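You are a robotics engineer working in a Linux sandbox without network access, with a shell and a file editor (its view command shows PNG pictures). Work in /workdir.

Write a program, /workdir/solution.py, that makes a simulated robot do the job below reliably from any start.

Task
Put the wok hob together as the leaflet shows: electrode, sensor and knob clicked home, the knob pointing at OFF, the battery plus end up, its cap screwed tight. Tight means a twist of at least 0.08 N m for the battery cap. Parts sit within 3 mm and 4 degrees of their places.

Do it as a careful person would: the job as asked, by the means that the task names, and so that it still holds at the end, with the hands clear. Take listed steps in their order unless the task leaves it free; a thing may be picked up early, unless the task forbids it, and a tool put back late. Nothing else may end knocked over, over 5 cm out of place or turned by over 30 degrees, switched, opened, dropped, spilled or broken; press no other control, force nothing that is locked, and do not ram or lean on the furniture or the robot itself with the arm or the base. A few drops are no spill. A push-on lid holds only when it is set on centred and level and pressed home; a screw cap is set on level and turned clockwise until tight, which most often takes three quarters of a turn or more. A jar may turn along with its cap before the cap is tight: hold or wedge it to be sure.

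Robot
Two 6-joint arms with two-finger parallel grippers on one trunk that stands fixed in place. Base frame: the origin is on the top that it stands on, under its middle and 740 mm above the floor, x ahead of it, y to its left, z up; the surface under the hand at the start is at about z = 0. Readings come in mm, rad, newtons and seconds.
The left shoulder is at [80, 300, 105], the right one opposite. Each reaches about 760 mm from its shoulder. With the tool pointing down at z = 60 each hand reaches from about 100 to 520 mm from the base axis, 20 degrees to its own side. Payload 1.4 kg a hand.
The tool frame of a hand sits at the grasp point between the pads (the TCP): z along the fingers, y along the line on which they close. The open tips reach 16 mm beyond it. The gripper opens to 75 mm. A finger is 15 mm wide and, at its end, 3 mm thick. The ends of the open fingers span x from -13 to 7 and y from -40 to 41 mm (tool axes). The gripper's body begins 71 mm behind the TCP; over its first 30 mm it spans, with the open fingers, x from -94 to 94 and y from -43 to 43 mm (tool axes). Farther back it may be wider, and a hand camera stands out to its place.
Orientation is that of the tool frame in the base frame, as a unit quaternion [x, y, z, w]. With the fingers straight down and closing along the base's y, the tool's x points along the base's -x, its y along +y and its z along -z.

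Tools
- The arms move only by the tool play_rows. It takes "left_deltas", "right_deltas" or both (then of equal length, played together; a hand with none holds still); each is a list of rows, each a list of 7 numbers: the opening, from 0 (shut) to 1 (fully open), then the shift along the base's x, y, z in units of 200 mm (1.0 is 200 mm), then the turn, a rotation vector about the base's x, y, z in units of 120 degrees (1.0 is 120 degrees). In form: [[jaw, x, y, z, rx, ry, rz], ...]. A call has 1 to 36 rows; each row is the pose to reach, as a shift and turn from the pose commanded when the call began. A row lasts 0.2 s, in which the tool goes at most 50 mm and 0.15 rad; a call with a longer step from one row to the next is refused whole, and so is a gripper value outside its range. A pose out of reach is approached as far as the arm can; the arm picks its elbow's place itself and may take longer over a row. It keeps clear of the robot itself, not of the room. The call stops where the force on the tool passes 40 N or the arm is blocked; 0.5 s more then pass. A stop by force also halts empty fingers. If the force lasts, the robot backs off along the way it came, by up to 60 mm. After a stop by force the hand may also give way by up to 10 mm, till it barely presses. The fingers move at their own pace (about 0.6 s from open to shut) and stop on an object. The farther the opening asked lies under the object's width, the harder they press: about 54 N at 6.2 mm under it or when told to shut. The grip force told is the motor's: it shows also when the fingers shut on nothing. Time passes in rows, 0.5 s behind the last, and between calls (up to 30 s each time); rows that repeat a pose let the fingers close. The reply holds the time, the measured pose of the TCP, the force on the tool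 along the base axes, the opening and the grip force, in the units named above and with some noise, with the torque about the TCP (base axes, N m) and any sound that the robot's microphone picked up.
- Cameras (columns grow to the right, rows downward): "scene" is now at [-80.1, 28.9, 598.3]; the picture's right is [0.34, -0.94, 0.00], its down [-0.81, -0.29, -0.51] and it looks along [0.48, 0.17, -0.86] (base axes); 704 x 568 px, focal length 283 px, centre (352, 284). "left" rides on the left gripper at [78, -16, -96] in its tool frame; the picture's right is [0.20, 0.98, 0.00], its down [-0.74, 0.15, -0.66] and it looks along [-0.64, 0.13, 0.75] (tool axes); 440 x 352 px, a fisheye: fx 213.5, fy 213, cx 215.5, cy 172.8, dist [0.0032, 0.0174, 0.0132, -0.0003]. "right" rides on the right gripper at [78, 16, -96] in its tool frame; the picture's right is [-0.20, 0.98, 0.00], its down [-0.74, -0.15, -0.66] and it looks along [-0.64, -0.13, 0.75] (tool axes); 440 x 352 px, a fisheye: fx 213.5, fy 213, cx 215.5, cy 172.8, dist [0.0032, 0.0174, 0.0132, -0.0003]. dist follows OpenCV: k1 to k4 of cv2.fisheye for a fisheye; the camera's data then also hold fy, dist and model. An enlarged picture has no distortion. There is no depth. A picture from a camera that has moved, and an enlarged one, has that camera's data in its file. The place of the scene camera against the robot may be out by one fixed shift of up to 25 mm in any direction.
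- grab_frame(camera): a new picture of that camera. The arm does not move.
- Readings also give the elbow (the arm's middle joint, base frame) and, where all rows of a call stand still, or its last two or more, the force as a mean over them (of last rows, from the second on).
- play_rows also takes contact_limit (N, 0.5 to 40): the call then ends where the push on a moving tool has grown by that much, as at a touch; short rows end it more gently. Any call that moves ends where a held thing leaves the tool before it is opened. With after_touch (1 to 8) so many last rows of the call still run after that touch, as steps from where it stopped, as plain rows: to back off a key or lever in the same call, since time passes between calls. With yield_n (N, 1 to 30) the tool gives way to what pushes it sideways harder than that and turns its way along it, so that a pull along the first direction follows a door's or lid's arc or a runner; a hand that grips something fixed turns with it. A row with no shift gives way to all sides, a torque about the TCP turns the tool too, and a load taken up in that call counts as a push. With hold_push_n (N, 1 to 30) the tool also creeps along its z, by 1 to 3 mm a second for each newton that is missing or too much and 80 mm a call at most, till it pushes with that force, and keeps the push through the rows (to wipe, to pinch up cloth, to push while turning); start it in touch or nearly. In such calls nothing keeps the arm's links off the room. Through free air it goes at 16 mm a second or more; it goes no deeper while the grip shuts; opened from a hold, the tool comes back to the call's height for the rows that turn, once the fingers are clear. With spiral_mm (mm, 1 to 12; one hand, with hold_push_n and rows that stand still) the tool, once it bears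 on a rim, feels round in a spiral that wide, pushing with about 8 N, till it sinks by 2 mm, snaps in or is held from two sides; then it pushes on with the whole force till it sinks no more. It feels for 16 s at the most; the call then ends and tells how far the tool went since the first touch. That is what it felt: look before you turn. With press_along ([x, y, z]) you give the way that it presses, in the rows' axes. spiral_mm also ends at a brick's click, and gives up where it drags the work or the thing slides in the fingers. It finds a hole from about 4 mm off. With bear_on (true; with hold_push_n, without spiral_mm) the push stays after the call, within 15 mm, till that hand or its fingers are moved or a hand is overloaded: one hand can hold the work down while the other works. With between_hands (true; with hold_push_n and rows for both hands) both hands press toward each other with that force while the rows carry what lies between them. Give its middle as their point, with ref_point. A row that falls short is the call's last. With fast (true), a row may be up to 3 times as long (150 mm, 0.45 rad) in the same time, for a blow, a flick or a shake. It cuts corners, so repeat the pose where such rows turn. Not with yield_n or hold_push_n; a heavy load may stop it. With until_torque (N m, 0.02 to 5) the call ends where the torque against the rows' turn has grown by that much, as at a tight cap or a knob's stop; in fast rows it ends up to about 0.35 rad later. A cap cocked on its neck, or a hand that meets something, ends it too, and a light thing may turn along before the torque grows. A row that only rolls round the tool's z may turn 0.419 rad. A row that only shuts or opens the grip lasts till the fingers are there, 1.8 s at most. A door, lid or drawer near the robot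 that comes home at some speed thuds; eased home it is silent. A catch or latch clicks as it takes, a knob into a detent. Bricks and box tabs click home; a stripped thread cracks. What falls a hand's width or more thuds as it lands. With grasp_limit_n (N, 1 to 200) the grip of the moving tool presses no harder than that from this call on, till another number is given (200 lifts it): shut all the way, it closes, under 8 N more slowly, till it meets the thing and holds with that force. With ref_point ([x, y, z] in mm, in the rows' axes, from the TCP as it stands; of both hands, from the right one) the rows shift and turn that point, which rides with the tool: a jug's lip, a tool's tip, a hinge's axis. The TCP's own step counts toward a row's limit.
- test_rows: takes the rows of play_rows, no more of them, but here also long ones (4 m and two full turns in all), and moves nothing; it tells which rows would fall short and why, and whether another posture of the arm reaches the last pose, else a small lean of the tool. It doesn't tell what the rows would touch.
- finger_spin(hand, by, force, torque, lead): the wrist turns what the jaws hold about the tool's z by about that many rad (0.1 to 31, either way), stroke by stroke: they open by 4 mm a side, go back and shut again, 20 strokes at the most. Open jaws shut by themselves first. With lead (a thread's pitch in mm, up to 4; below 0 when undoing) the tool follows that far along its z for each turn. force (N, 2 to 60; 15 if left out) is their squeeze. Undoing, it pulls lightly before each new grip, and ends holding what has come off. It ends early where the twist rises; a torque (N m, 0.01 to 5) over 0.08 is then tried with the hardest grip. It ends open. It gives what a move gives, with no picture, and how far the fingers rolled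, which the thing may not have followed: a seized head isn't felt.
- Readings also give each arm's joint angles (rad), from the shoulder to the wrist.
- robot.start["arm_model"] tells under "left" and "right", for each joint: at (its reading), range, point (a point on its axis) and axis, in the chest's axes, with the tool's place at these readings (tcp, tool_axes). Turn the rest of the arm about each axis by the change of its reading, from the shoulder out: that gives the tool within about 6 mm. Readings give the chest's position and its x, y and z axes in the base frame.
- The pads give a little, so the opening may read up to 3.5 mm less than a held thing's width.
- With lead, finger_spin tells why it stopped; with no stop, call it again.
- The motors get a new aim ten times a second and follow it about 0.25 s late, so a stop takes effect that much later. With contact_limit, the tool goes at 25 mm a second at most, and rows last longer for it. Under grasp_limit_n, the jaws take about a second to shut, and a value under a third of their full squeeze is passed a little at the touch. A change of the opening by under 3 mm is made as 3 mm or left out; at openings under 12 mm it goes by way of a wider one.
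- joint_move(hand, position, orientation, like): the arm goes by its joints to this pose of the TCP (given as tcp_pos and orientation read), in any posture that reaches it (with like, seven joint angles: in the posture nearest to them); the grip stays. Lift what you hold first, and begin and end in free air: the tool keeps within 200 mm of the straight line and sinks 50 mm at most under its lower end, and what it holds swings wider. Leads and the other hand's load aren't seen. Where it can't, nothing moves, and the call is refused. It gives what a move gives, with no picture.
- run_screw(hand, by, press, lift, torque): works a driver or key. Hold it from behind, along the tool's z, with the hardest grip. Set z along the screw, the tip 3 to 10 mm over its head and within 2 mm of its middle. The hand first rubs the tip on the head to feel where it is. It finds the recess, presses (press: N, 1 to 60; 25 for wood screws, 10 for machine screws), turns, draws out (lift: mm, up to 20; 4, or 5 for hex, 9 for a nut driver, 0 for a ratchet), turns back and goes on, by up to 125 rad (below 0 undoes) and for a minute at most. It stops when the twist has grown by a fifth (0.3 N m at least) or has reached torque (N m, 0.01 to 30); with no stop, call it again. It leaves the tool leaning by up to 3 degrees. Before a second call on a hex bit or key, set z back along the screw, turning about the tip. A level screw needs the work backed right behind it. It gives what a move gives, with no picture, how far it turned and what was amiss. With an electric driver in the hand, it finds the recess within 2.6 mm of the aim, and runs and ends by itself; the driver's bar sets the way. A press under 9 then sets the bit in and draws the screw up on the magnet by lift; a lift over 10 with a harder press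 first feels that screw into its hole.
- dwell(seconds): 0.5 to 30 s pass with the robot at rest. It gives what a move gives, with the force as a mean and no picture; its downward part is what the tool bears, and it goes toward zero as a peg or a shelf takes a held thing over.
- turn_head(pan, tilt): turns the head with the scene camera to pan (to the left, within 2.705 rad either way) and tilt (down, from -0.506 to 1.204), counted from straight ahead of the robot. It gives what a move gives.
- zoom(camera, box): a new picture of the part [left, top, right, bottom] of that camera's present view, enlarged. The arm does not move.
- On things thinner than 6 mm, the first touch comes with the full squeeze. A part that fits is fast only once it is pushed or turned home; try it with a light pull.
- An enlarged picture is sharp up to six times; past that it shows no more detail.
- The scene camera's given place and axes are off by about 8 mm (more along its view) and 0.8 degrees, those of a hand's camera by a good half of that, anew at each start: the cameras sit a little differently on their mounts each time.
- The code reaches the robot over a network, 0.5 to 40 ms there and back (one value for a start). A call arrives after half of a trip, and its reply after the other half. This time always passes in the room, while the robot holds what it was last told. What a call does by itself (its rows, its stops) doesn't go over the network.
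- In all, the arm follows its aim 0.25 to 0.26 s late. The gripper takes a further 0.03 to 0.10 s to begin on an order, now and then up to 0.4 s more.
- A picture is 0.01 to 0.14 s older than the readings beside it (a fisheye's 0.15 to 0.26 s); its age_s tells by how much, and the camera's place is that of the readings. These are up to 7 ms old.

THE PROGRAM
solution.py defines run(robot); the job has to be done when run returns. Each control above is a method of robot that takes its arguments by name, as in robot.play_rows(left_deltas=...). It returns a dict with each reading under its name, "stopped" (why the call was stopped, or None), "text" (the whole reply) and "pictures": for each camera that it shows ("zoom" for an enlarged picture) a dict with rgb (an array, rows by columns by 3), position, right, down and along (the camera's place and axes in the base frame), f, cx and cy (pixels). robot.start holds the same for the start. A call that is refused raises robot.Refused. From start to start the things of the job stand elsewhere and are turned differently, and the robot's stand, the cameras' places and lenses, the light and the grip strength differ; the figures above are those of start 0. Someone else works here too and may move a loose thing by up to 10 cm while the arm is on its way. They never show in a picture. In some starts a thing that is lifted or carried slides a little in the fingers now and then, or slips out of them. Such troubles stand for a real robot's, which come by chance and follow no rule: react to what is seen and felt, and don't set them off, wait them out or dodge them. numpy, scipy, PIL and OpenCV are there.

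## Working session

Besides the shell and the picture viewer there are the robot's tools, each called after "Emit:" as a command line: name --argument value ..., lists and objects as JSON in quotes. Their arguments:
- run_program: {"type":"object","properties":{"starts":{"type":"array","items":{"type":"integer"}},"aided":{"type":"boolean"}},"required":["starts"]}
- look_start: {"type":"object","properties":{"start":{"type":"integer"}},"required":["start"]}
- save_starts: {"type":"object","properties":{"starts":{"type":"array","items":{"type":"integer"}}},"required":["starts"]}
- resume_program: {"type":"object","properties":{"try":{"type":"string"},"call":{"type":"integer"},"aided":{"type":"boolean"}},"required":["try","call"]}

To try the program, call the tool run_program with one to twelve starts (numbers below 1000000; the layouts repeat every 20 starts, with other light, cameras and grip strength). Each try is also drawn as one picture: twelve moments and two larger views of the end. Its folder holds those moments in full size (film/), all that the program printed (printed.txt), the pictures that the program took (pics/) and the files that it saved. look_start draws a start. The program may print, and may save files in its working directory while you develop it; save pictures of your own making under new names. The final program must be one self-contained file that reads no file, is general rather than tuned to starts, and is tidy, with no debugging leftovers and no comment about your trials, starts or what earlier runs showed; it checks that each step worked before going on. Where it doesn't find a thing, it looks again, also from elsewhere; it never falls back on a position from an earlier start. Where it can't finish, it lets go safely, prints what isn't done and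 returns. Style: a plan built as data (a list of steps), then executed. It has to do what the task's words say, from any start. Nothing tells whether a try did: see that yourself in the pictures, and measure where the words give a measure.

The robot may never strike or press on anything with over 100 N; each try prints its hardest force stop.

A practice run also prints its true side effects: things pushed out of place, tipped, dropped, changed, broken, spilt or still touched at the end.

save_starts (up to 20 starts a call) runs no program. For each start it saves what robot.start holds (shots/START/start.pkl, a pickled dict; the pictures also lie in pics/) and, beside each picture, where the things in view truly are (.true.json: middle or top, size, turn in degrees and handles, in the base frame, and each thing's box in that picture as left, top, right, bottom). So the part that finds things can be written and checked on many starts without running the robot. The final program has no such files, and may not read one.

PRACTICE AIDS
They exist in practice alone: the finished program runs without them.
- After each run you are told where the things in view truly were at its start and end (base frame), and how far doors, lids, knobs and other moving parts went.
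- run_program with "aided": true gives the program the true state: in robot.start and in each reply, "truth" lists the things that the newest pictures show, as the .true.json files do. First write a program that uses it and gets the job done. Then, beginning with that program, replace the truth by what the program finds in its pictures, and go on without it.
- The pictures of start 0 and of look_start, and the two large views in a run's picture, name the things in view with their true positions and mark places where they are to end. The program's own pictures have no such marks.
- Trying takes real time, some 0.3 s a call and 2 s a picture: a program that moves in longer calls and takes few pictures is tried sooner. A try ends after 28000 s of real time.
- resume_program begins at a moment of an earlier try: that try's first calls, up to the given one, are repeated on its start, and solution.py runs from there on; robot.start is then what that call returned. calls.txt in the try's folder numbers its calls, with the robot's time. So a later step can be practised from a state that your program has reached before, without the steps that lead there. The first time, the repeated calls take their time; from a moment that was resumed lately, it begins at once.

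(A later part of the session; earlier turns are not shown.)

Emit:
run_program --starts '[150,161,167,146,158,164]' --aided true

```text
start 150: the program ran to its end; ended at 574 s after 595 calls; force stops 0; side effects: none; picture: runs/049_start150/film.png
truly, at the start (base frame, mm): burner head middle [464.0, -175.0, 32.0], turned -90.0 degrees; flame ring middle [464.0, -308.0, 19.0], turned -90.0 degrees; ring cover middle [321.0, -286.0, 19.0], turned -6.0 degrees; inner flame crown middle [204.0, -127.0, 12.0], turned -180.0 degrees; inner flame cover middle [167.0, -335.0, 8.0], turned -3.0 degrees; wok stand middle [420.0, 285.0, 49.0], turned -90.0 degrees; knob collar middle [280.0, 316.0, 17.0], turned -17.0 degrees; hob battery middle [247.0, -335.0, 37.0], turned -90.0 degrees; spark electrode middle [278.0, -159.0, 18.0], turned -116.0 degrees; flame sensor middle [183.0, -234.0, 7.0], turned -166.0 degrees; hob knob middle [204.0, 187.0, 20.0], turned -88.0 degrees; battery cap middle [252.0, 458.0, 13.0], turned -50.0 degrees; orange t-shirt middle [368.0, -478.0, 36.0], its own corners (two of the hem, then the upper outer ends) [[372.0, -557.0, 5.0], [364.0, -485.0, 5.0], [466.0, -429.0, 5.0], [291.0, -533.0, 5.0]], the middle of its top edge [391.0, -394.0, 9.0], 21% lying open; washing basket middle [377.0, -481.0, 40.0], turned 0.0 degrees; gas rail leaflet middle [641.0, 265.0, 133.0], turned -90.0 degrees; wok hob case middle [372.0, 30.0, 53.0], turned -90.0 degrees
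truly, at the end (base frame, mm): burner head middle [407.0, 30.0, 100.0], turned -63.0 degrees; flame ring middle [464.0, -308.0, 19.0], turned -90.0 degrees; ring cover middle [321.0, -286.0, 19.0], turned -6.0 degrees; inner flame crown middle [407.0, 31.0, 121.0], turned -133.0 degrees; inner flame cover middle [406.0, 31.0, 133.0], turned -107.0 degrees; wok stand middle [420.0, 285.0, 49.0], turned -90.0 degrees; knob collar middle [280.0, 316.0, 17.0], turned -17.0 degrees; hob battery middle [247.0, -335.0, 37.0], turned -90.0 degrees; spark electrode middle [278.0, -159.0, 18.0], turned -116.0 degrees; flame sensor middle [361.0, -14.0, 98.0], turned 169.0 degrees; hob knob middle [272.0, -45.0, 95.0], turned -90.0 degrees; battery cap middle [252.0, 458.0, 13.0], turned -50.0 degrees; orange t-shirt middle [368.0, -478.0, 36.0], its own corners (two of the hem, then the upper outer ends) [[372.0, -557.0, 5.0], [364.0, -485.0, 5.0], [466.0, -429.0, 5.0], [291.0, -533.0, 5.0]], the middle of its top edge [391.0, -394.0, 9.0], 21% lying open; washing basket middle [377.0, -481.0, 40.0], turned 0.0 degrees; checked tea towel middle [405.0, 570.0, 21.0], its own corners [[261.0, 570.0, 1.0], [417.0, 506.0, 1.0], [503.0, 634.0, 1.0], [368.0, 613.0, 4.0]], 22% lying open; gas rail leaflet middle [641.0, 265.0, 133.0], turned -90.0 degrees
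crown: the crown is not where it was
[('sensor', True), ('burner head', True), ('crown', True), ('crown cover', True), ('knob', True)]

start 161: the program ran to its end; ended at 717 s after 514 calls; force stops 0; side effects: none; picture: runs/049_start161/film.png
truly, at the start (base frame, mm): burner head middle [464.0, -75.0, 32.0], turned -90.0 degrees; flame ring middle [464.0, -208.0, 19.0], turned -90.0 degrees; ring cover middle [336.0, -208.0, 19.0], turned -90.0 degrees; inner flame crown middle [340.0, -117.0, 23.0], turned 85.0 degrees; inner flame cover middle [189.0, -202.0, 8.0], turned -135.0 degrees; wok stand middle [420.0, 385.0, 49.0], turned -90.0 degrees; knob collar middle [263.0, 412.0, 17.0], turned 40.0 degrees; hob battery middle [163.0, -264.0, 25.0], turned 12.0 degrees; spark electrode middle [158.0, -74.0, 6.0], turned 154.0 degrees; flame sensor middle [172.0, -147.0, 7.0], turned 170.0 degrees; hob knob middle [185.0, 272.0, 13.0], turned 61.0 degrees; battery cap middle [251.0, 501.0, 25.0], turned 83.0 degrees; orange t-shirt middle [368.0, -378.0, 36.0], its own corners (two of the hem, then the upper outer ends) [[372.0, -457.0, 5.0], [364.0, -385.0, 5.0], [466.0, -329.0, 5.0], [291.0, -433.0, 5.0]], the middle of its top edge [391.0, -294.0, 9.0], 21% lying open; washing basket middle [377.0, -381.0, 40.0], turned 0.0 degrees; wok hob case middle [372.0, 130.0, 53.0], turned -90.0 degrees; wok hob work board middle [372.0, 130.0, 13.0], turned -90.0 degrees
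truly, at the end (base frame, mm): burner head middle [407.0, 130.0, 100.0], turned -88.0 degrees; flame ring middle [464.0, -208.0, 19.0], turned -90.0 degrees; ring cover middle [336.0, -208.0, 19.0], turned -90.0 degrees; inner flame crown middle [407.0, 131.0, 121.0], turned 142.0 degrees; inner flame cover middle [407.0, 131.0, 133.0], turned 178.0 degrees; wok stand middle [420.0, 385.0, 49.0], turned -90.0 degrees; knob collar middle [263.0, 412.0, 17.0], turned 40.0 degrees; hob battery middle [128.0, -310.0, 25.0], turned -1.0 degrees; spark electrode middle [158.0, -74.0, 6.0], turned 154.0 degrees; flame sensor middle [172.0, -147.0, 7.0], turned 170.0 degrees; hob knob middle [136.0, 275.0, 13.0], turned 57.0 degrees; battery cap middle [251.0, 501.0, 25.0], turned 83.0 degrees; orange t-shirt middle [368.0, -378.0, 36.0], its own corners (two of the hem, then the upper outer ends) [[372.0, -457.0, 5.0], [364.0, -385.0, 5.0], [466.0, -329.0, 5.0], [291.0, -433.0, 5.0]], the middle of its top edge [391.0, -294.0, 9.0], 21% lying open; washing basket middle [377.0, -381.0, 40.0], turned 0.0 degrees; gas rail leaflet middle [641.0, 365.0, 133.0], turned -90.0 degrees; wok hob case middle [372.0, 130.0, 53.0], turned -90.0 degrees
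truly, parts that move: light switch rocker turns from -7 (shut) to 7 (open) degrees: 7 at the start, 7 to 7 on the way, 7 at the end
crown: the left arm was halted: stopped in row 6 (left hand): the held thing left the tool; the commanded pose is now the measured one
battery: no hold brings the battery to its seat
battery: no hold brings the battery to its seat
battery: no hold brings the battery to its seat
[('burner head', True), ('crown', True), ('crown cover', True), ('battery', False), ('knob', False)]

start 167: the program ran to its end; ended at 611 s after 643 calls; force stops 0; side effects: none; picture: runs/049_start167/film.png
truly, at the start (base frame, mm): burner head middle [464.0, -175.0, 32.0], turned -90.0 degrees; flame ring middle [464.0, -308.0, 19.0], turned -90.0 degrees; ring cover middle [336.0, -308.0, 19.0], turned -90.0 degrees; inner flame crown middle [374.0, -181.0, 23.0], turned -157.0 degrees; inner flame cover middle [184.0, -324.0, 8.0], turned -162.0 degrees; wok stand middle [420.0, 285.0, 49.0], turned -90.0 degrees; knob collar middle [275.0, 296.0, 17.0], turned 156.0 degrees; hob battery middle [247.0, -335.0, 37.0], turned -90.0 degrees; spark electrode middle [192.0, -204.0, 6.0], turned -171.0 degrees; flame sensor middle [247.0, -280.0, 36.0], turned -90.0 degrees; hob knob middle [156.0, 208.0, 13.0], turned -19.0 degrees; battery cap middle [232.0, 372.0, 25.0], turned -169.0 degrees; orange t-shirt middle [368.0, -478.0, 36.0], its own corners (two of the hem, then the upper outer ends) [[372.0, -557.0, 5.0], [364.0, -485.0, 5.0], [466.0, -429.0, 5.0], [291.0, -533.0, 5.0]], the middle of its top edge [391.0, -394.0, 9.0], 21% lying open; washing basket middle [377.0, -481.0, 40.0], turned 0.0 degrees; gas rail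 leaflet middle [641.0, 265.0, 133.0], turned -90.0 degrees; wok hob leaflet middle [646.0, -214.0, 133.0], turned -89.0 degrees
truly, at the end (base frame, mm): burner head middle [407.0, 29.0, 100.0], turned -53.0 degrees; flame ring middle [464.0, -308.0, 19.0], turned -90.0 degrees; ring cover middle [336.0, -308.0, 19.0], turned -90.0 degrees; inner flame crown middle [407.0, 29.0, 121.0], turned -132.0 degrees; inner flame cover middle [407.0, 29.0, 133.0], turned -136.0 degrees; wok stand middle [420.0, 285.0, 49.0], turned -90.0 degrees; knob collar middle [275.0, 296.0, 17.0], turned 156.0 degrees; hob battery middle [247.0, -335.0, 37.0], turned -90.0 degrees; spark electrode middle [361.0, 74.0, 97.0], turned 137.0 degrees; flame sensor middle [247.0, -280.0, 36.0], turned -90.0 degrees; hob knob middle [272.0, -45.0, 95.0], turned -90.0 degrees; battery cap middle [232.0, 372.0, 25.0], turned -169.0 degrees; orange t-shirt middle [368.0, -478.0, 36.0], its own corners (two of the hem, then the upper outer ends) [[372.0, -557.0, 5.0], [364.0, -485.0, 5.0], [466.0, -429.0, 5.0], [291.0, -533.0, 5.0]], the middle of its top edge [391.0, -394.0, 9.0], 21% lying open; washing basket middle [377.0, -481.0, 40.0], turned 0.0 degrees; checked tea towel middle [405.0, 570.0, 21.0], its own corners [[261.0, 570.0, 1.0], [417.0, 506.0, 1.0], [503.0, 634.0, 1.0], [368.0, 613.0, 4.0]], 22% lying open; gas rail leaflet middle [641.0, 265.0, 133.0], turned -90.0 degrees
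burner head: the burner head is not where it was
knob: the right arm was halted: out of reach, approached as far as the arm can: row 1 (row 1: the arm would meet the robot's body; short by 7.0 mm and 0.0 rad)
[('electrode', True), ('burner head', True), ('crown', True), ('crown cover', True), ('knob', True)]

start 146: the program ran to its end; ended at 915 s after 567 calls; force stops 0; side effects: none; picture: runs/049_start146/film.png
truly, at the start (base frame, mm): burner head middle [464.0, -75.0, 32.0], turned -90.0 degrees; flame ring middle [464.0, -208.0, 19.0], turned -90.0 degrees; ring cover middle [336.0, -208.0, 19.0], turned -90.0 degrees; inner flame crown middle [337.0, -72.0, 23.0], turned 93.0 degrees; inner flame cover middle [166.0, -89.0, 8.0], turned 84.0 degrees; wok stand middle [420.0, 385.0, 49.0], turned -90.0 degrees; knob collar middle [262.0, 390.0, 17.0], turned -90.0 degrees; hob battery middle [165.0, -269.0, 25.0], turned -116.0 degrees; spark electrode middle [233.0, -84.0, 18.0], turned -126.0 degrees; flame sensor middle [185.0, -220.0, 7.0], turned -156.0 degrees; hob knob middle [181.0, 286.0, 13.0], turned -39.0 degrees; battery cap middle [254.0, 560.0, 15.0], turned 173.0 degrees; orange t-shirt middle [368.0, -378.0, 36.0], its own corners (two of the hem, then the upper outer ends) [[372.0, -457.0, 5.0], [364.0, -385.0, 5.0], [466.0, -329.0, 5.0], [291.0, -433.0, 5.0]], the middle of its top edge [391.0, -294.0, 9.0], 21% lying open; washing basket middle [377.0, -381.0, 40.0], turned 0.0 degrees; wok hob case middle [372.0, 130.0, 53.0], turned -90.0 degrees; wok hob work board middle [372.0, 130.0, 13.0], turned -90.0 degrees
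truly, at the end (base frame, mm): burner head middle [464.0, -75.0, 32.0], turned -90.0 degrees; flame ring middle [464.0, -208.0, 19.0], turned -90.0 degrees; ring cover middle [336.0, -208.0, 19.0], turned -90.0 degrees; inner flame crown middle [337.0, -72.0, 23.0], turned 93.0 degrees; inner flame cover middle [166.0, -89.0, 8.0], turned 84.0 degrees; wok stand middle [420.0, 385.0, 49.0], turned -90.0 degrees; knob collar middle [262.0, 390.0, 17.0], turned -90.0 degrees; hob battery middle [273.0, 204.0, 67.0], turned -60.0 degrees; spark electrode middle [231.0, -86.0, 18.0], turned -144.0 degrees; flame sensor middle [361.0, 86.0, 98.0], turned 125.0 degrees; hob knob middle [121.0, 303.0, 13.0], turned -17.0 degrees; battery cap middle [254.0, 560.0, 15.0], turned 173.0 degrees; orange t-shirt middle [368.0, -378.0, 36.0], its own corners (two of the hem, then the upper outer ends) [[372.0, -457.0, 5.0], [364.0, -385.0, 5.0], [466.0, -329.0, 5.0], [291.0, -433.0, 5.0]], the middle of its top edge [391.0, -294.0, 9.0], 21% lying open; washing basket middle [377.0, -381.0, 40.0], turned 0.0 degrees; gas rail leaflet middle [641.0, 365.0, 133.0], turned -90.0 degrees; wok hob case middle [372.0, 130.0, 53.0], turned -90.0 degrees
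truly, parts that move: light switch rocker turns from -7 (shut) to 7 (open) degrees: 7 at the start, 7 to 7 on the way, 7 at the end
knob: the knob is not where it was
knob: the knob is not where it was
knob: the knob is not where it was
knob: the knob is not where it was
knob: the knob is not where it was
knob: the knob is not where it was
knob: no hold brings the knob to its seat
knob: the knob is not where it was
knob: the knob is not where it was
knob: the knob is not where it was
[('sensor', True), ('battery', True), ('knob', False)]

start 158: the program ran to its end; ended at 404 s after 275 calls; force stops 0; side effects: none; picture: runs/049_start158/film.png
truly, at the start (base frame, mm): burner head middle [464.0, -75.0, 32.0], turned -90.0 degrees; flame ring middle [464.0, -208.0, 19.0], turned -90.0 degrees; ring cover middle [336.0, -208.0, 19.0], turned -90.0 degrees; inner flame crown middle [305.0, -114.0, 23.0], turned 149.0 degrees; inner flame cover middle [154.0, -257.0, 8.0], turned 27.0 degrees; wok stand middle [420.0, 385.0, 49.0], turned -90.0 degrees; knob collar middle [262.0, 390.0, 17.0], turned -90.0 degrees; hob battery middle [209.0, -236.0, 25.0], turned -65.0 degrees; spark electrode middle [205.0, -99.0, 6.0], turned -19.0 degrees; flame sensor middle [153.0, -157.0, 7.0], turned -68.0 degrees; hob knob middle [158.0, 235.0, 13.0], turned 45.0 degrees; battery cap middle [196.0, 473.0, 13.0], turned 45.0 degrees; orange t-shirt middle [368.0, -378.0, 36.0], its own corners (two of the hem, then the upper outer ends) [[372.0, -457.0, 5.0], [364.0, -385.0, 5.0], [466.0, -329.0, 5.0], [291.0, -433.0, 5.0]], the middle of its top edge [391.0, -294.0, 9.0], 21% lying open; washing basket middle [377.0, -381.0, 40.0], turned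 0.0 degrees; wok hob case middle [372.0, 130.0, 53.0], turned -90.0 degrees; wok hob work board middle [372.0, 130.0, 13.0], turned -90.0 degrees
truly, at the end (base frame, mm): burner head middle [407.0, 130.0, 100.0], turned -79.0 degrees; flame ring middle [464.0, -208.0, 19.0], turned -90.0 degrees; ring cover middle [336.0, -208.0, 19.0], turned -90.0 degrees; inner flame crown middle [407.0, 130.0, 121.0], turned 177.0 degrees; inner flame cover middle [124.0, -284.0, 8.0], turned 20.0 degrees; wok stand middle [420.0, 385.0, 49.0], turned -90.0 degrees; knob collar middle [262.0, 390.0, 17.0], turned -90.0 degrees; hob battery middle [162.0, -311.0, 7.0], turned -41.0 degrees; spark electrode middle [205.0, -99.0, 6.0], turned -19.0 degrees; flame sensor middle [153.0, -157.0, 7.0], turned -68.0 degrees; hob knob middle [134.0, 292.0, 13.0], turned 54.0 degrees; battery cap middle [196.0, 473.0, 13.0], turned 45.0 degrees; orange t-shirt middle [368.0, -378.0, 36.0], its own corners (two of the hem, then the upper outer ends) [[372.0, -457.0, 5.0], [364.0, -385.0, 5.0], [466.0, -329.0, 5.0], [291.0, -433.0, 5.0]], the middle of its top edge [391.0, -294.0, 9.0], 21% lying open; washing basket middle [377.0, -381.0, 40.0], turned 0.0 degrees; gas rail leaflet middle [641.0, 365.0, 133.0], turned -90.0 degrees; wok hob case middle [372.0, 130.0, 53.0], turned -90.0 degrees
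crown cover: no hold brings the crown cover to its seat
crown cover: no hold brings the crown cover to its seat
crown cover: no hold brings the crown cover to its seat
crown cover: no hold brings the crown cover to its seat
[('burner head', True), ('crown', True), ('crown cover', False), ('battery', False), ('knob', False)]

start 164: the program ran to its end; ended at 614 s after 536 calls; force stops 0; side effects: none; picture: runs/049_start164/film.png
truly, at the start (base frame, mm): burner head middle [464.0, -75.0, 32.0], turned -90.0 degrees; flame ring middle [464.0, -208.0, 19.0], turned -90.0 degrees; ring cover middle [336.0, -208.0, 19.0], turned -90.0 degrees; inner flame crown middle [361.0, -67.0, 23.0], turned -78.0 degrees; inner flame cover middle [277.0, -86.0, 20.0], turned -111.0 degrees; wok stand middle [420.0, 385.0, 49.0], turned -90.0 degrees; knob collar middle [342.0, 539.0, 13.0], turned -131.0 degrees; hob battery middle [176.0, -262.0, 25.0], turned 139.0 degrees; spark electrode middle [184.0, -114.0, 6.0], turned -117.0 degrees; flame sensor middle [222.0, -150.0, 18.0], turned 5.0 degrees; hob knob middle [162.0, 293.0, 13.0], turned 20.0 degrees; battery cap middle [177.0, 433.0, 13.0], turned -96.0 degrees; orange t-shirt middle [368.0, -378.0, 36.0], its own corners (two of the hem, then the upper outer ends) [[372.0, -457.0, 5.0], [364.0, -385.0, 5.0], [466.0, -329.0, 5.0], [291.0, -433.0, 5.0]], the middle of its top edge [391.0, -294.0, 9.0], 21% lying open; washing basket middle [377.0, -381.0, 40.0], turned 0.0 degrees; wok hob case middle [372.0, 130.0, 53.0], turned -90.0 degrees; wok hob work board middle [372.0, 130.0, 13.0], turned -90.0 degrees
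truly, at the end (base frame, mm): burner head middle [464.0, -75.0, 32.0], turned -90.0 degrees; flame ring middle [464.0, -208.0, 19.0], turned -90.0 degrees; ring cover middle [336.0, -208.0, 19.0], turned -90.0 degrees; inner flame crown middle [361.0, -67.0, 23.0], turned -78.0 degrees; inner flame cover middle [277.0, -86.0, 20.0], turned -111.0 degrees; wok stand middle [360.0, 362.0, 49.0], turned -90.0 degrees; knob collar middle [342.0, 540.0, 13.0], turned -131.0 degrees; spark electrode middle [184.0, -114.0, 6.0], turned -117.0 degrees; flame sensor middle [222.0, -150.0, 18.0], turned 5.0 degrees; hob knob middle [272.0, 55.0, 95.0], turned -90.0 degrees; battery cap middle [272.0, 205.0, 85.0], turned -151.0 degrees; orange t-shirt middle [368.0, -378.0, 36.0], its own corners (two of the hem, then the upper outer ends) [[372.0, -457.0, 5.0], [364.0, -385.0, 5.0], [466.0, -329.0, 5.0], [291.0, -433.0, 5.0]], the middle of its top edge [391.0, -294.0, 9.0], 21% lying open; washing basket middle [377.0, -381.0, 40.0], turned 0.0 degrees; gas rail leaflet middle [641.0, 365.0, 133.0], turned -90.0 degrees; wok hob case middle [372.0, 130.0, 53.0], turned -90.0 degrees; light switch rocker middle [735.0, -400.0, 583.0], turned to 7.0 degrees (shut -7.0, open 7.0)
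truly, parts that move: light switch rocker turns from -7 (shut) to 7 (open) degrees: 7 at the start, 7 to 7 on the way, 7 at the end
[('battery', True), ('knob', True), ('battery cap', True)]
```

```bash
cd /workdir; cp dev/final_c.py solution.py; for f in runs/049_*/notes.txt; do echo "== $f lookouts $(grep -c LOOKOUT $f)"; grep -E 'TEST now|TEST trouble|TROUBLE|GONE|> play' $f | grep -v snap | sed -E 's/^\[[0-9]+s (c[0-9]+) (v[0-9]+)\] /\2 /' | cut -c1-130; done
```

```text
== runs/049_start146/notes.txt lookouts 1
v67 TEST now (array([-258.61, -410.38,   25.23]), np.float64(58.57268974358746))
v74 TEST now (array([-256.82,  166.31,   13.89]), np.float64(56.79189229730561))
v95 TEST now (array([-181.84, -366.87,    6.49]), np.float64(146.29751415802426))
v212 TROUBLE the knob is not where it was
v221 TROUBLE the knob is not where it was
v230 TROUBLE the knob is not where it was
v239 TROUBLE the knob is not where it was
v263 TROUBLE the knob is not where it was
v272 TROUBLE the knob is not where it was
v279 TROUBLE no hold brings the knob to its seat
v288 TROUBLE the knob is not where it was
v297 TROUBLE the knob is not where it was
v306 TROUBLE the knob is not where it was
== runs/049_start150/notes.txt lookouts 0
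v67 TEST now (array([-239.24, -356.73,    8.  ]), np.float64(80.6452337841076))
v88 TEST now (array([-194.69, -292.78,    6.49]), np.float64(127.42996545021381))
v91 TEST trouble the knob is not where it was
v151 TROUBLE the crown is not where it was
== runs/049_start158/notes.txt lookouts 0
v48    > play_rows None ["left hand out of reach, approached as far as the arm can: row 2 (row 2: the arm would meet the robot's b
v52 TEST now (array([-248.02, -414.46,    7.99]), np.float64(69.57143146604446))
v59 TEST now (array([-238.  ,  161.69,   13.51]), np.float64(69.7945600230423))
v65 TEST now (array([-210.49, -440.34,    7.83]), np.float64(105.75430364723042))
v105 TROUBLE no hold brings the crown cover to its seat
v112 TROUBLE no hold brings the crown cover to its seat
v119 TROUBLE no hold brings the crown cover to its seat
v126 TROUBLE no hold brings the crown cover to its seat
== runs/049_start161/notes.txt lookouts 1
v48    > play_rows None ["left hand out of reach, approached as far as the arm can: row 1 (row 1: the arm would meet the robot's b
v52 TEST now (array([-252.13, -402.3 ,   25.24]), np.float64(60.96576587573232))
v59 TEST now (array([-236.54,  145.18,   13.52]), np.float64(73.21093918870352))
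v65 TEST now (array([-245.01, -369.26,    8.  ]), np.float64(86.0853631814182))
v84    > play_rows stopped in row 6 (left hand): the held thing left the tool; the commanded pose is now the measured one ['stoppe
v86 TROUBLE the left arm was halted: stopped in row 6 (left hand): the held thing left the tool; the commanded pose is now the mea
v186    > play_rows None ["right hand out of reach, approached as far as the arm can: row 3 (row 3: the arm would meet the robot's
v210    > play_rows None ["right hand out of reach, approached as far as the arm can: row 1 (row 1: the arm would meet the robot's
v236 TROUBLE no hold brings the battery to its seat
v243 TROUBLE no hold brings the battery to its seat
v250 TROUBLE no hold brings the battery to its seat
== runs/049_start164/notes.txt lookouts 1
v48    > play_rows None ['the left forearm leant on something, up to 10 N']
v48    > play_rows None ['the left forearm leant on something, up to 8 N']
v48    > play_rows None ['the left forearm leant on something, up to 10 N']
v48    > play_rows None ['the left forearm leant on something, up to 11 N']
v52 TEST now (array([-210.01,  162.96,   13.5 ]), np.float64(97.55819355433994))
v58 TEST now (array([-241.34, -403.63,   25.23]), np.float64(70.50072018736299))
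v83 TEST now (array([-258.85,  257.38,   15.22]), np.float64(95.91898564757089))
v86 GONE wok stand [ 47.93 254.91  48.86] (array([-12., 232.,  49.]), -90.0, 0, [12.0, 86.0])
== runs/049_start167/notes.txt lookouts 0
v52 TEST now (array([-187.99, -354.41,    8.  ]), np.float64(115.30885459938817))
v54    > play_rows None ["right hand out of reach, approached as far as the arm can: row 1 (row 1: the arm would meet the robot's 
v58 TEST now (array([-232.65,  215.85,   13.47]), np.float64(89.78533765899003))
v79 TEST now (array([-230.68, -246.94,    6.19]), np.float64(105.31963973969609))
v106 TROUBLE the burner head is not where it was
v193    > play_rows None ["right hand out of reach, approached as far as the arm can: row 1 (row 1: the arm would meet the robot's
v195 TROUBLE the right arm was halted: out of reach, approached as far as the arm can: row 1 (row 1: the arm would meet the robot'
```

```bash
cd /workdir/dev; cat fin.sh; ./fin.sh; wc /workdir/solution.py; ls /workdir /workdir/dev
```

```text
#!/bin/bash
cat /workdir/src/[a-j]_*.py | grep -v '# dev$' > /workdir/solution.py
python -m py_compile /workdir/solution.py && rm -rf /workdir/__pycache__
grep -nE '\bnote\(|_LOG|_true|\.tag\b' /workdir/solution.py
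wc -l /workdir/solution.py; awk 'length>125{print FILENAME": "FNR": "length}' /workdir/solution.py
2530 /workdir/solution.py
  2530  16200 128144 /workdir/solution.py
/workdir:
dev
lay.py
pics
runs
shots
solution.py
src
src_bak1
src_bak10
src_bak11
src_bak12
src_bak2
src_bak3
src_bak4
src_bak5
src_bak6
src_bak7
src_bak8
src_bak9
start0

/workdir/dev:
a1.py
a3.py
armfit.py
attempts.txt
bias.pkl
bk.py
bt.py
calls.py
chk.py
cols.pkl
cs.py
cs2.py
cs3.py
d28.py
e1.py
e10.py
e11.py
e12.py
e13.py
e2.py
e3.py
e4.py
e40.py
e41.py
e42.py
e43.py
e5.py
e6.py
e7.py
e8.py
e9.py
ed.py
f1.py
f10.py
f11.py
f2.py
f3.py
f4.py
f5.py
f6.py
f7.py
f8.py
f9.py
fails1.pkl
fails2.pkl
fin.sh
final_a.py
final_b.py
final_c.py
fl.py
hl.py
hob.pkl
hobfit.py
kin0.py
lib.py
lv.py
mc.py
mc0.txt
mc1.txt
mem.log
mem.sh
mk.sh
mont.py
n.sh
nr.py
o1
o2
obs.pkl
off.py
p1.py
p2.py
partfit.py
pl.py
pm.py
q1.py
q2.py
q3.py
q4.py
q5.py
q6.py
q7.py
q8.py
re1.py
re2.py
refit.py
resume.txt
rs.py
rs2.py
rs3.py
rt.py
s1.py
s2.py
sh.py
sh2.py
side.py
sub.py
t1.py
t10.py
t11.py
t12.py
t13.py
t14.py
t175.py
t2.py
t20.py
t3.py
t4.py
t5.py
t6.py
t7.py
t8.py
t9.py
```

```bash
cd /workdir; cp solution.py dev/final_d.py; sed -n 1,420p solution.py
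```

```text
"""Assembles the wok hob: finds each part with the cameras, carries it to its seat and checks it there."""
import itertools
import re
from contextlib import suppress
from dataclasses import dataclass, field, replace

import cv2
import numpy as np
from scipy.linalg import block_diag
from scipy.spatial import ConvexHull
from scipy.spatial.transform import Rotation

# ---------------------------------------------------------------- poses (mm, rad)

DEG = np.pi / 180
X, Y, Z = np.eye(3)
norm = np.linalg.norm


def unit(v):
    v = np.asarray(v, float)
    return v / (norm(v, axis=-1, keepdims=True) + 1e-12)


def rot(vector):
    return cv2.Rodrigues(np.asarray(vector, float))[0]


def rotvec(R):
    v = np.array([R[2, 1] - R[1, 2], R[0, 2] - R[2, 0], R[1, 0] - R[0, 1]]) / 2
    s, c = norm(v), (R[0, 0] + R[1, 1] + R[2, 2] - 1) / 2
    if c < -0.99:
        return Rotation.from_matrix(R).as_rotvec()
    return v if s < 1e-9 else v * np.arctan2(s, c) / s


def pose(R=None, p=(0, 0, 0)):
    T = np.eye(4)
    if R is not None:
        T[:3, :3] = R
    T[:3, 3] = p
    return T


def inv(T):
    return pose(T[:3, :3].T, -T[:3, :3].T @ T[:3, 3])


def apply(T, points):
    return np.asarray(points, float) @ T[:3, :3].T + T[:3, 3]


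def nudge(v):
    """The pose made of the shift v[:3] and the turn v[3:]."""
    return pose(rot(v[3:6]), v[:3])


def moved(T, shift=(0, 0, 0), turn=(0, 0, 0)):
    """T shifted along, and turned in place about, the outer frame's axes."""
    return pose(rot(turn) @ T[:3, :3], T[:3, 3] + shift)


def gap(A, B):
    """The shift and turn with which moved() takes A to B."""
    return np.concatenate([B[:3, 3] - A[:3, 3], rotvec(B[:3, :3] @ A[:3, :3].T)])


def straight(A, B, stride):
    """Poses that lead from A to B, at most stride mm apart; a radian counts as 200 mm."""
    way = gap(A, B)
    count = int(max(norm(way[:3]), 200 * norm(way[3:])) / stride) + 1
    return [moved(A, *np.split(way * i / count, 2)) for i in range(1, count + 1)]


def swing(a, b):
    """The smallest turn that takes direction a to direction b."""
    axis = np.cross(a, b)
    angle = np.arctan2(norm(axis), np.dot(a, b))
    return unit(axis if norm(axis) > 1e-9 else np.cross(a, [0.6, 0.8, 0.01])) * angle


def wrap(angle, period=2 * np.pi):
    return (angle + period / 2) % period - period / 2


def first(pair):
    return pair[0]


def heading(v):
    return np.arctan2(v[1], v[0])


# ---------------------------------------------------------------- solids

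def straight_edge(p, q, count, outline):
    return p + np.outer((np.arange(count) + 0.5) / count, q - p), np.tile(unit(q - p), (count, 1)), np.full(count, outline)


class Lathe:
    """A solid of revolution about an upright axis, given by its outline of (radius, height) corners."""

    def __init__(self, outline, paint, at=(0, 0)):
        self.outline, self.paint = np.array(outline, float), paint
        self.at = np.array([at[0], at[1], 0.0])
        (self.r0, self.z0), (self.r1, self.z1) = self.outline.T, np.roll(self.outline, -1, 0).T
        self.flat = np.abs(self.z1 - self.z0) < 1e-6
        self.wall = ~self.flat & (self.r0 + self.r1 > 0)
        faces = unit(np.stack([self.z1 - self.z0, self.r0 - self.r1], 1))
        self.rims = [(r, z, np.array(pair)) for (r, z), *pair in zip(self.outline, faces, np.roll(faces, 1, 0)) if r]
        self.centre = self.at + Z * (self.z0.min() + self.z0.max()) / 2
        self.reach = np.hypot(self.r0.max(), np.ptp(self.z0) / 2)

    def edges(self, eye, count):
        """Points and directions of the edges seen from eye, and whether each is on an outline or only a crease."""
        found, eye = [], eye - self.at
        for r, z, faces in self.rims:
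            a = np.linspace(0, 2 * np.pi, max(10, count(2 * np.pi * r)), endpoint=False)
            facing = faces @ [eye[0] * np.cos(a) + eye[1] * np.sin(a) - r, eye[2] - z + 0 * a] > 0
            outline = facing[0] != facing[1]
            if faces[0] @ faces[1] > 0.85:
                a, outline = a[outline], outline[outline]
            found.append((np.stack([r * np.cos(a), r * np.sin(a), z + 0 * a], 1) + self.at,
                          np.stack([-np.sin(a), np.cos(a), 0 * a], 1), outline))
        for r0, z0, r1, z1 in zip(*(v[self.wall] for v in (self.r0, self.z0, self.r1, self.z1))):
            c = (r0 + (r1 - r0) * (eye[2] - z0) / (z1 - z0)) / (norm(eye[:2]) + 1e-9)
            n = count(np.hypot(r1 - r0, z1 - z0) * (abs(c) < 0.98))
            for side in (-1, 1) if n else ():
                a = heading(eye) + side * np.arccos(np.clip(c, -1, 1))
                p, q = (self.at + (r * np.cos(a), r * np.sin(a), z) for r, z in ((r0, z0), (r1, z1)))
                found.append(straight_edge(p, q, n, True))
        return found

    def hit(self, eye, rays):
        """How far each ray goes until it meets the solid."""
        o, dz = eye - self.at, rays[:, 2:]
        dd, od, oo = (rays[:, :2] ** 2).sum(1)[:, None], (rays[:, :2] @ o[:2])[:, None], o[:2] @ o[:2]
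        with np.errstate(all='ignore'):
            r0, r1 = self.r0[self.flat], self.r1[self.flat]
            t = (self.z0[self.flat] - o[2]) / dz
            r = np.sqrt(oo + 2 * t * od + t * t * dd)
            found = [np.where((t > 0) & ((r - r0) * (r - r1) <= 0), t, np.inf)]
            r0, z0, r1, z1 = (v[self.wall] for v in (self.r0, self.z0, self.r1, self.z1))
            slope = (r1 - r0) / (z1 - z0)
            here = r0 + slope * (o[2] - z0)
            a, b = dd - (slope * dz) ** 2, od - here * slope * dz
            root = np.sqrt(b * b - a * (oo - here ** 2))
            for t in ((-b - root) / a, (-b + root) / a):
                z = o[2] + t * dz
                found.append(np.where((t > 0) & ((z - z0) * (z - z1) <= 0), t, np.inf))
        return np.hstack(found).min(1)

    def distance(self, points):
        """Distance of points from the surface, below zero inside."""
        r, z = norm(points[:, :2] - self.at[:2], axis=1)[:, None], points[:, 2:]
        real = self.flat | self.wall
        r0, z0, dr, dz = self.r0[real], self.z0[real], (self.r1 - self.r0)[real], (self.z1 - self.z0)[real]
        s = np.clip(((r - r0) * dr + (z - z0) * dz) / (dr * dr + dz * dz), 0, 1)
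        near = np.sqrt(((r - r0 - s * dr) ** 2 + (z - z0 - s * dz) ** 2).min(1))
        crossed = ((z0 > z) != (z0 + dz > z)) & (r < r0 + dr * (z - z0) / (dz + 1e-12))
        return np.where(crossed.sum(1) % 2, -near, near)

    def skin(self, spacing):
        """Points spread over the surface."""
        points = []
        for p, q in zip(self.outline, np.roll(self.outline, -1, 0)):
            for r, z in np.linspace(p, q, int(norm(q - p) / spacing * (p[0] + q[0] > 0)) + 1, endpoint=False):
                a = np.linspace(0, 2 * np.pi, int(2 * np.pi * r / spacing) + 1 + 3 * (r > 2), endpoint=False)
                points.append(np.stack([r * np.cos(a), r * np.sin(a), z + 0 * a], 1))
        return np.vstack(points) + self.at


class Block:
    """A convex solid, given by its corners."""

    def __init__(self, corners, paint):
        self.corners, self.paint = np.array(corners, float), paint
        hull = ConvexHull(self.corners)
        self.planes = np.unique(hull.equations.round(6), axis=0)
        self.ridges = [(*self.corners[np.intersect1d(hull.simplices[i], hull.simplices[j])], hull.equations[[i, j], :3])
                       for i, row in enumerate(hull.neighbors) for j in row
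                       if i < j and hull.equations[i, :3] @ hull.equations[j, :3] < 0.97]
        self.centre = self.corners.mean(0)
        self.reach = norm(self.corners - self.centre, axis=1).max()

    def edges(self, eye, count):
        ridges = [(p, q, np.prod(faces @ (eye - p)) < 0, faces[0] @ faces[1] < 0.7) for p, q, faces in self.ridges]
        return [straight_edge(p, q, max(1, count(norm(q - p))), outline)
                for p, q, outline, sharp in ridges if outline or sharp]

    def hit(self, eye, rays):
        slope = rays @ self.planes[:, :3].T + 1e-12
        t = -(self.planes[:, :3] @ eye + self.planes[:, 3]) / slope
        enter, leave = np.where(slope < 0, t, -np.inf).max(1), np.where(slope > 0, t, np.inf).min(1)
        return np.where((enter < leave) & (enter > 0), enter, np.inf)

    def distance(self, points):
        return (points @ self.planes[:, :3].T + self.planes[:, 3]).max(1)

    def skin(self, spacing):
        points = [self.corners] + [edge[0] for edge in self.edges(Z, lambda length: int(length / spacing))]
        for a, b, c in self.corners[ConvexHull(self.corners).simplices]:
            n = int(2 * max(norm(b - a), norm(c - a)) / spacing) + 1
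            points.append([a + (i * (b - a) + j * (c - a)) / n for i in range(n) for j in range(n - i)])
        return np.vstack(points)


def box(xs, ys, zs, paint, T=np.eye(4)):
    return Block(apply(T, list(itertools.product(xs, ys, zs))), paint)


def rounded_box(xs, ys, zs, paint, radius):
    corners = itertools.product(*((low + radius, high - radius) for low, high in (xs, ys, zs)))
    return Block([c + radius * unit(way) for c in corners for way in itertools.product((-1, 0, 1), repeat=3)], paint)


def skin(solids, spacing):
    """Points over the outside of some solids, about spacing apart."""
    points = np.vstack([s.skin(spacing) for s in solids])
    points = points[np.min([s.distance(points) for s in solids], 0) > -0.5]
    kept = []
    while len(points):
        kept.append(points[0])
        points = points[norm(points - points[0], axis=1) > 0.7 * spacing]
    return np.array(kept)


def distance(things, points, enough):
    """Distance of each point from the nearest solid, told up to enough; things is a list of (solids, pose)."""
    flat = points.reshape(-1, 3)
    result, squares = np.full(len(flat), float(enough)), (flat * flat).sum(1)
    for solids, T in things:
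        for solid in solids:
            c = apply(T, solid.centre)
            near = np.flatnonzero(squares - 2 * (flat @ c) < (solid.reach + enough) ** 2 - c @ c)
            if len(near):
                result[near] = np.minimum(result[near], solid.distance(apply(inv(T), flat[near])))
    return result.reshape(points.shape[:-1])


def cast(things, eye, rays):
    """Depth and number of the first solid along each ray; things is a list of (solids, pose)."""
    depth, which = np.full(len(rays), np.inf), np.full(len(rays), -1)
    for number, (solid, T) in enumerate((s, T) for solids, T in things for s in solids):
        to = apply(T, solid.centre) - eye
        beyond = to @ to - solid.reach ** 2
        near = np.flatnonzero(rays @ to > (np.sqrt(beyond) if beyond > 0 else -np.inf))
        if len(near):
            t = solid.hit(apply(inv(T), eye), rays[near] @ T[:3, :3])
            closer = t < depth[near]
            depth[near[closer]], which[near[closer]] = t[closer], number
    return depth, which


# ---------------------------------------------------------------- the hob, its parts and the gripper
# The world frame is the hob's: on the table under the middle of the case, x toward its back, y to the left.

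WORLD = np.eye(4)
CASE_TOP = 72
BURNER, SPINDLE, WELL = (35.25, 0), (-100, -75), (-100, 75)
WHITE_SOCKET, BRASS_SOCKET = (-10.8, 44.05), (-10.8, -44.05)


def tube(inner, outer, low, high, paint, at=(0, 0), bevel=0.0):
    top = [(outer, high - bevel), (outer - bevel, high)] if bevel else [(outer, high)]
    top += [(inner + bevel, high), (inner, high - bevel)] if bevel and inner else [(inner, high)]
    return Lathe([(inner, low), (outer, low), *top], paint, at)


def ring(inner, outer, high, paint, bevel=0.6):
    top = tube(inner, outer, 0, high, paint, bevel=bevel).outline[2:]
    return Lathe([(inner, 0), (outer - bevel, 0), (outer, bevel), *top], paint)


HOB = [box((-138, 138), (-125, 125), (26.2, 72), 'cream'),
       tube(0, 83.2, 72, 78, 'steel', BURNER, 3.2),
       tube(15.4, 23, 78, 92, 'steel', BURNER, 0.6),
       tube(3.7, 8, 78, 88, 'white', WHITE_SOCKET, 0.6),
       tube(4.7, 8, 78, 88, 'brass', BRASS_SOCKET, 0.6),
       tube(0, 4, 72, 94, 'brass', SPINDLE, 1),
       tube(7.7, 10.75, 72, 83, 'black', WELL, 0.6)]
BOARD = [box((-154.7, 155), (-400, 400), (0, 11.7), 'wood'), box((-143, -107), (-385, -235), (12, 26), 'wood')]
UNDER_BOARD = [box((-154.7, 155), (-400, 400), (-60, 12), None)]
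HOLDER_HOLES = ((-125, -255, 17), (-125, -310, 17), (-125, -365, 12))
KEEP_CLEAR = [box((225, 600), (-900, 900), (0, 290), None), box((340, 600), (-1200, 1200), (0, 900), None),
              box((-150, 170), (-640, -400), (0, 82), None), box((-110, 130), (-620, -415), (0, 120), None),
              box((-115, 170), (455, 640), (0, 45), None), box((-250, 400), (630, 1100), (0, 90), None)]

ELECTRODE = [Lathe([(0, 0), (2.5, 0), (3.5, 1), (3.5, 9), (6.2, 9), (6.2, 25), (4, 29), (0, 29)], 'white'),
             tube(0, 1.2, 29, 35, 'steel', bevel=0.7)]
SENSOR = [Lathe([(0, 0), (3.5, 0), (4.5, 1), (4.5, 9), (6.5, 9), (6.5, 22), (0, 22)], 'brass'),
          Lathe([(0, 22), (3, 22), (3, 31), (1, 37), (0, 37)], 'copper')]
BURNER_HEAD = [Lathe([(0, 0), (13.5, 0), (15, 1.5), (15, 13.3), (48, 13.3), (48, 18.3), (34.2, 18.3), (34.2, 20.3),
                      (32, 22.5), (0, 22.5)], 'steel'), tube(10.4, 16, 22.5, 39.8, 'steel')]
FLAME_RING = [ring(35, 48.1, 14.1, 'brass')]
RING_COVER = [Lathe([(30, 0), (33.5, 0), (34.4, 0.9), (34.4, 6.8), (50, 6.8), (50, 13.9), (49.6, 14.4), (30.5, 14.4),
                     (30, 13.9)], 'black')]
CROWN = [Lathe([(0, 0), (8.5, 0), (10, 1.5), (10, 10), (19, 10), (19, 21.4), (18.4, 22), (13, 22), (12.4, 21.4),
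                (12.4, 13.7), (0, 13.7)], 'brass')]
CROWN_COVER = [Lathe([(0, 0), (10.5, 0), (12, 1.5), (12, 7), (21, 7), (21, 14), (17, 16), (0, 16)], 'black')]
COLLAR = [ring(4.5, 24, 8.9, 'red')]
BATTERY = [tube(0, 7, 0, 37, 'green'), tube(6.9, 7, 37, 49.3, 'copper'), tube(0, 6.9, 37, 49.3, 'green'),
           tube(0, 2.7, 49.3, 50.5, 'steel')]
KNOB = [Lathe([(0, 0), (18.4, 0), (19, 0.6), (19, 11.7), (16, 15.1), (0, 15.1)], 'black'),
        rounded_box((-16.5, 16.5), (-5.55, 5.55), (8, 26.7), 'black', 2.15),
        box((0, 15.15), (-2.6, 2.6), (22, 26.95), 'white')]
CAP = [Lathe([(11.2, 0), (14.4, 0), (15.1, 0.7), (15.1, 21.8), (11.2, 21.8)], 'black'),
       tube(0, 15, 21.8, 25.1, 'black', bevel=1)]
WOK_STAND = [tube(85, 93, 0, 13.5, 'black')] + [
    box(radii, (-3.15, 3.15), heights, 'black', pose(rot(Z * angle * DEG)))
    for angle in (45, 135, 225, 315) for radii, heights in (((86, 93.4), (13.5, 61.8)), ((40.2, 93.4), (61.8, 73.7)))]

# A finger's cross-sections along the tool's z: z, span in x, span in y from the pad outward.
FINGER_SECTIONS = ((15.7, (-6.5, 5), (0, 2)), (-15, (-34, 5), (0, 6.5)), (-30, (-50, 5), (1, 13)),
                   (-53, (-90, 5), (3, 23.5)), (-68, (-92, 5), (3, 23.5)))
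FINGER = [Block([(x, y, z) for z, xs, ys in pair for x in xs for y in ys], 'black')
          for pair in zip(FINGER_SECTIONS, FINGER_SECTIONS[1:])]
PALM = [box((-94, 7), (-48, 48), (-97, -66), 'black'), tube(0, 31, -195, -97, 'black', (-44, 0))]
CAMERA_CASE = box((-14, 14), (-14, 14), (-29, -1), 'black')
MAST_FOOT = tube(0, 62, -20, 20, 'black', (20, 0))
PAD = np.array([-0.5, 0, 10.0])     # the middle of a fingertip's pad in the tool's frame
FULL_OPENING = 75.0


def finger_poses(opening):
    return pose(p=Y * opening / 2), pose(np.diag([1, -1, 1]), -Y * opening / 2)


# ---------------------------------------------------------------- pictures and edge fitting

class View:
    """A picture with its lens; `told` is the camera's pose as read, `T` the best guess of the true one."""

    def __init__(self, picture, camera):
        self.camera = camera
        self.rgb = np.asarray(picture['rgb'], np.float32)
        self.size = np.array(self.rgb.shape[1::-1])
        self.focal = np.array([picture['f'], picture.get('fy', picture['f'])], float)
        self.centre = np.array([picture['cx'], picture['cy']], float) - 0.5
        self.bend = picture.get('dist') if picture.get('model') == 'fisheye' else None
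        u, _, vt = np.linalg.svd(np.array([picture['right'], picture['down'], picture['along']], float).T)
        self.T = self.told = pose(u @ vt, picture['position'])
        self.smooth = cv2.GaussianBlur(self.rgb, (0, 0), 0.7)

    def stretch(self, angle):
        return 1 + sum(k * angle ** (2 * i + 2) for i, k in enumerate(self.bend))

    def lens(self, p):
        """Pixels of points given in the camera's frame."""
        if self.bend is None:
            return p[..., :2] / np.maximum(p[..., 2:], 1e-3) * self.focal + self.centre
        r = norm(p[..., :2], axis=-1, keepdims=True) + 1e-9
        angle = np.arctan2(r, p[..., 2:])
        return p[..., :2] / r * angle * self.stretch(angle) * self.focal + self.centre

    def pixels(self, points):
        return self.lens(apply(inv(self.T), points))

    def rays(self, pixels):
        p = (np.asarray(pixels, float) - self.centre) / self.focal
        ahead = np.ones(p.shape[:-1] + (1,))
        if self.bend is not None:
            angle = r = norm(p, axis=-1, keepdims=True) + 1e-9
            for _ in range(8):
                angle = r / self.stretch(angle)
            p, ahead = p / r * np.sin(angle), np.cos(angle)
        return unit(np.concatenate([p, ahead], -1)) @ self.T[:3, :3].T

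    def on_level(self, pixels, height):
        rays, eye = self.rays(pixels), self.T[:3, 3]
        return eye + rays * (height - eye[2]) / np.minimum(rays[..., 2:], -1e-3)

    def shrunk(self, by):
        return cv2.resize(self.smooth, None, fx=1 / by, fy=1 / by, interpolation=cv2.INTER_AREA)

    def shows(self, pixels, margin=3):
        inside = ((pixels > margin) & (pixels < self.size - 1 - margin)).all(-1)
        if self.bend is not None:
            inside &= norm((pixels - self.centre) / self.focal, axis=-1) < 1.02
        return inside


def stitch(views, low, high, scale=2.0):
    """One view straight down, at scale pixels a mm from corner low to corner high, made of views from one place."""
    eye = views[0].T[:3, 3]
    width, height = (np.subtract(high, low)[::-1] * scale).astype(int)
    cx, cy = (high - eye[:2])[::-1] * scale
    picture = dict(rgb=np.zeros((height, width, 3), np.float32), f=scale * eye[2], cx=cx, cy=cy,
                   right=-Y, down=-X, along=-Z, position=eye)
    blank, best = View(picture, None), np.zeros((height, width), np.float32)
    for view in views:
        marks = np.float32([(3, 3), (5, 3), (5, 5), (3, 5)] * view.size / 8)
        warp = cv2.getPerspectiveTransform(marks, np.float32(blank.pixels(eye + 100 * view.rays(marks))))
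        inland = np.float32(np.minimum.outer(*(np.bartlett(n) for n in view.size[::-1])))
        inland, rgb = (cv2.warpPerspective(image, warp, (width, height)) for image in (inland, view.rgb))
        better = inland > best
        picture['rgb'][better], best[better] = rgb[better], inland[better]
    return View(picture, views[0].camera)


def grid(low, high, counts):
    """The middles of so many equal cells between two corners."""
    return np.stack(np.meshgrid(*(np.linspace(a, b, 2 * n + 1)[1::2] for a, b, n in zip(low, high, counts))), -1)


def sample(image, pixels):
    pixels = np.asarray(pixels, np.float32)
    return cv2.remap(image, pixels[..., 0], pixels[..., 1], cv2.INTER_LINEAR, borderMode=cv2.BORDER_REPLICATE)


def grain(image):
    """Two maps that tell the direction of the edges in an image, much alike for weak and strong ones."""
    image = np.log(cv2.GaussianBlur(image, (0, 0), 0.8) + 40)
    gx, gy = cv2.Sobel(image, -1, 1, 0) / 8, cv2.Sobel(image, -1, 0, 1) / 8
    size = (gx * gx + gy * gy).sum(2) + 0.025 ** 2
    return [cv2.GaussianBlur(f.sum(2) / size, (0, 0), 0.8) for f in (gx * gx - gy * gy, 2 * gx * gy)]


def shifted_sums(image, pixels, weights, reach):
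    """The weighted sum of an image over some pixels, for each shift of them by up to reach."""
```

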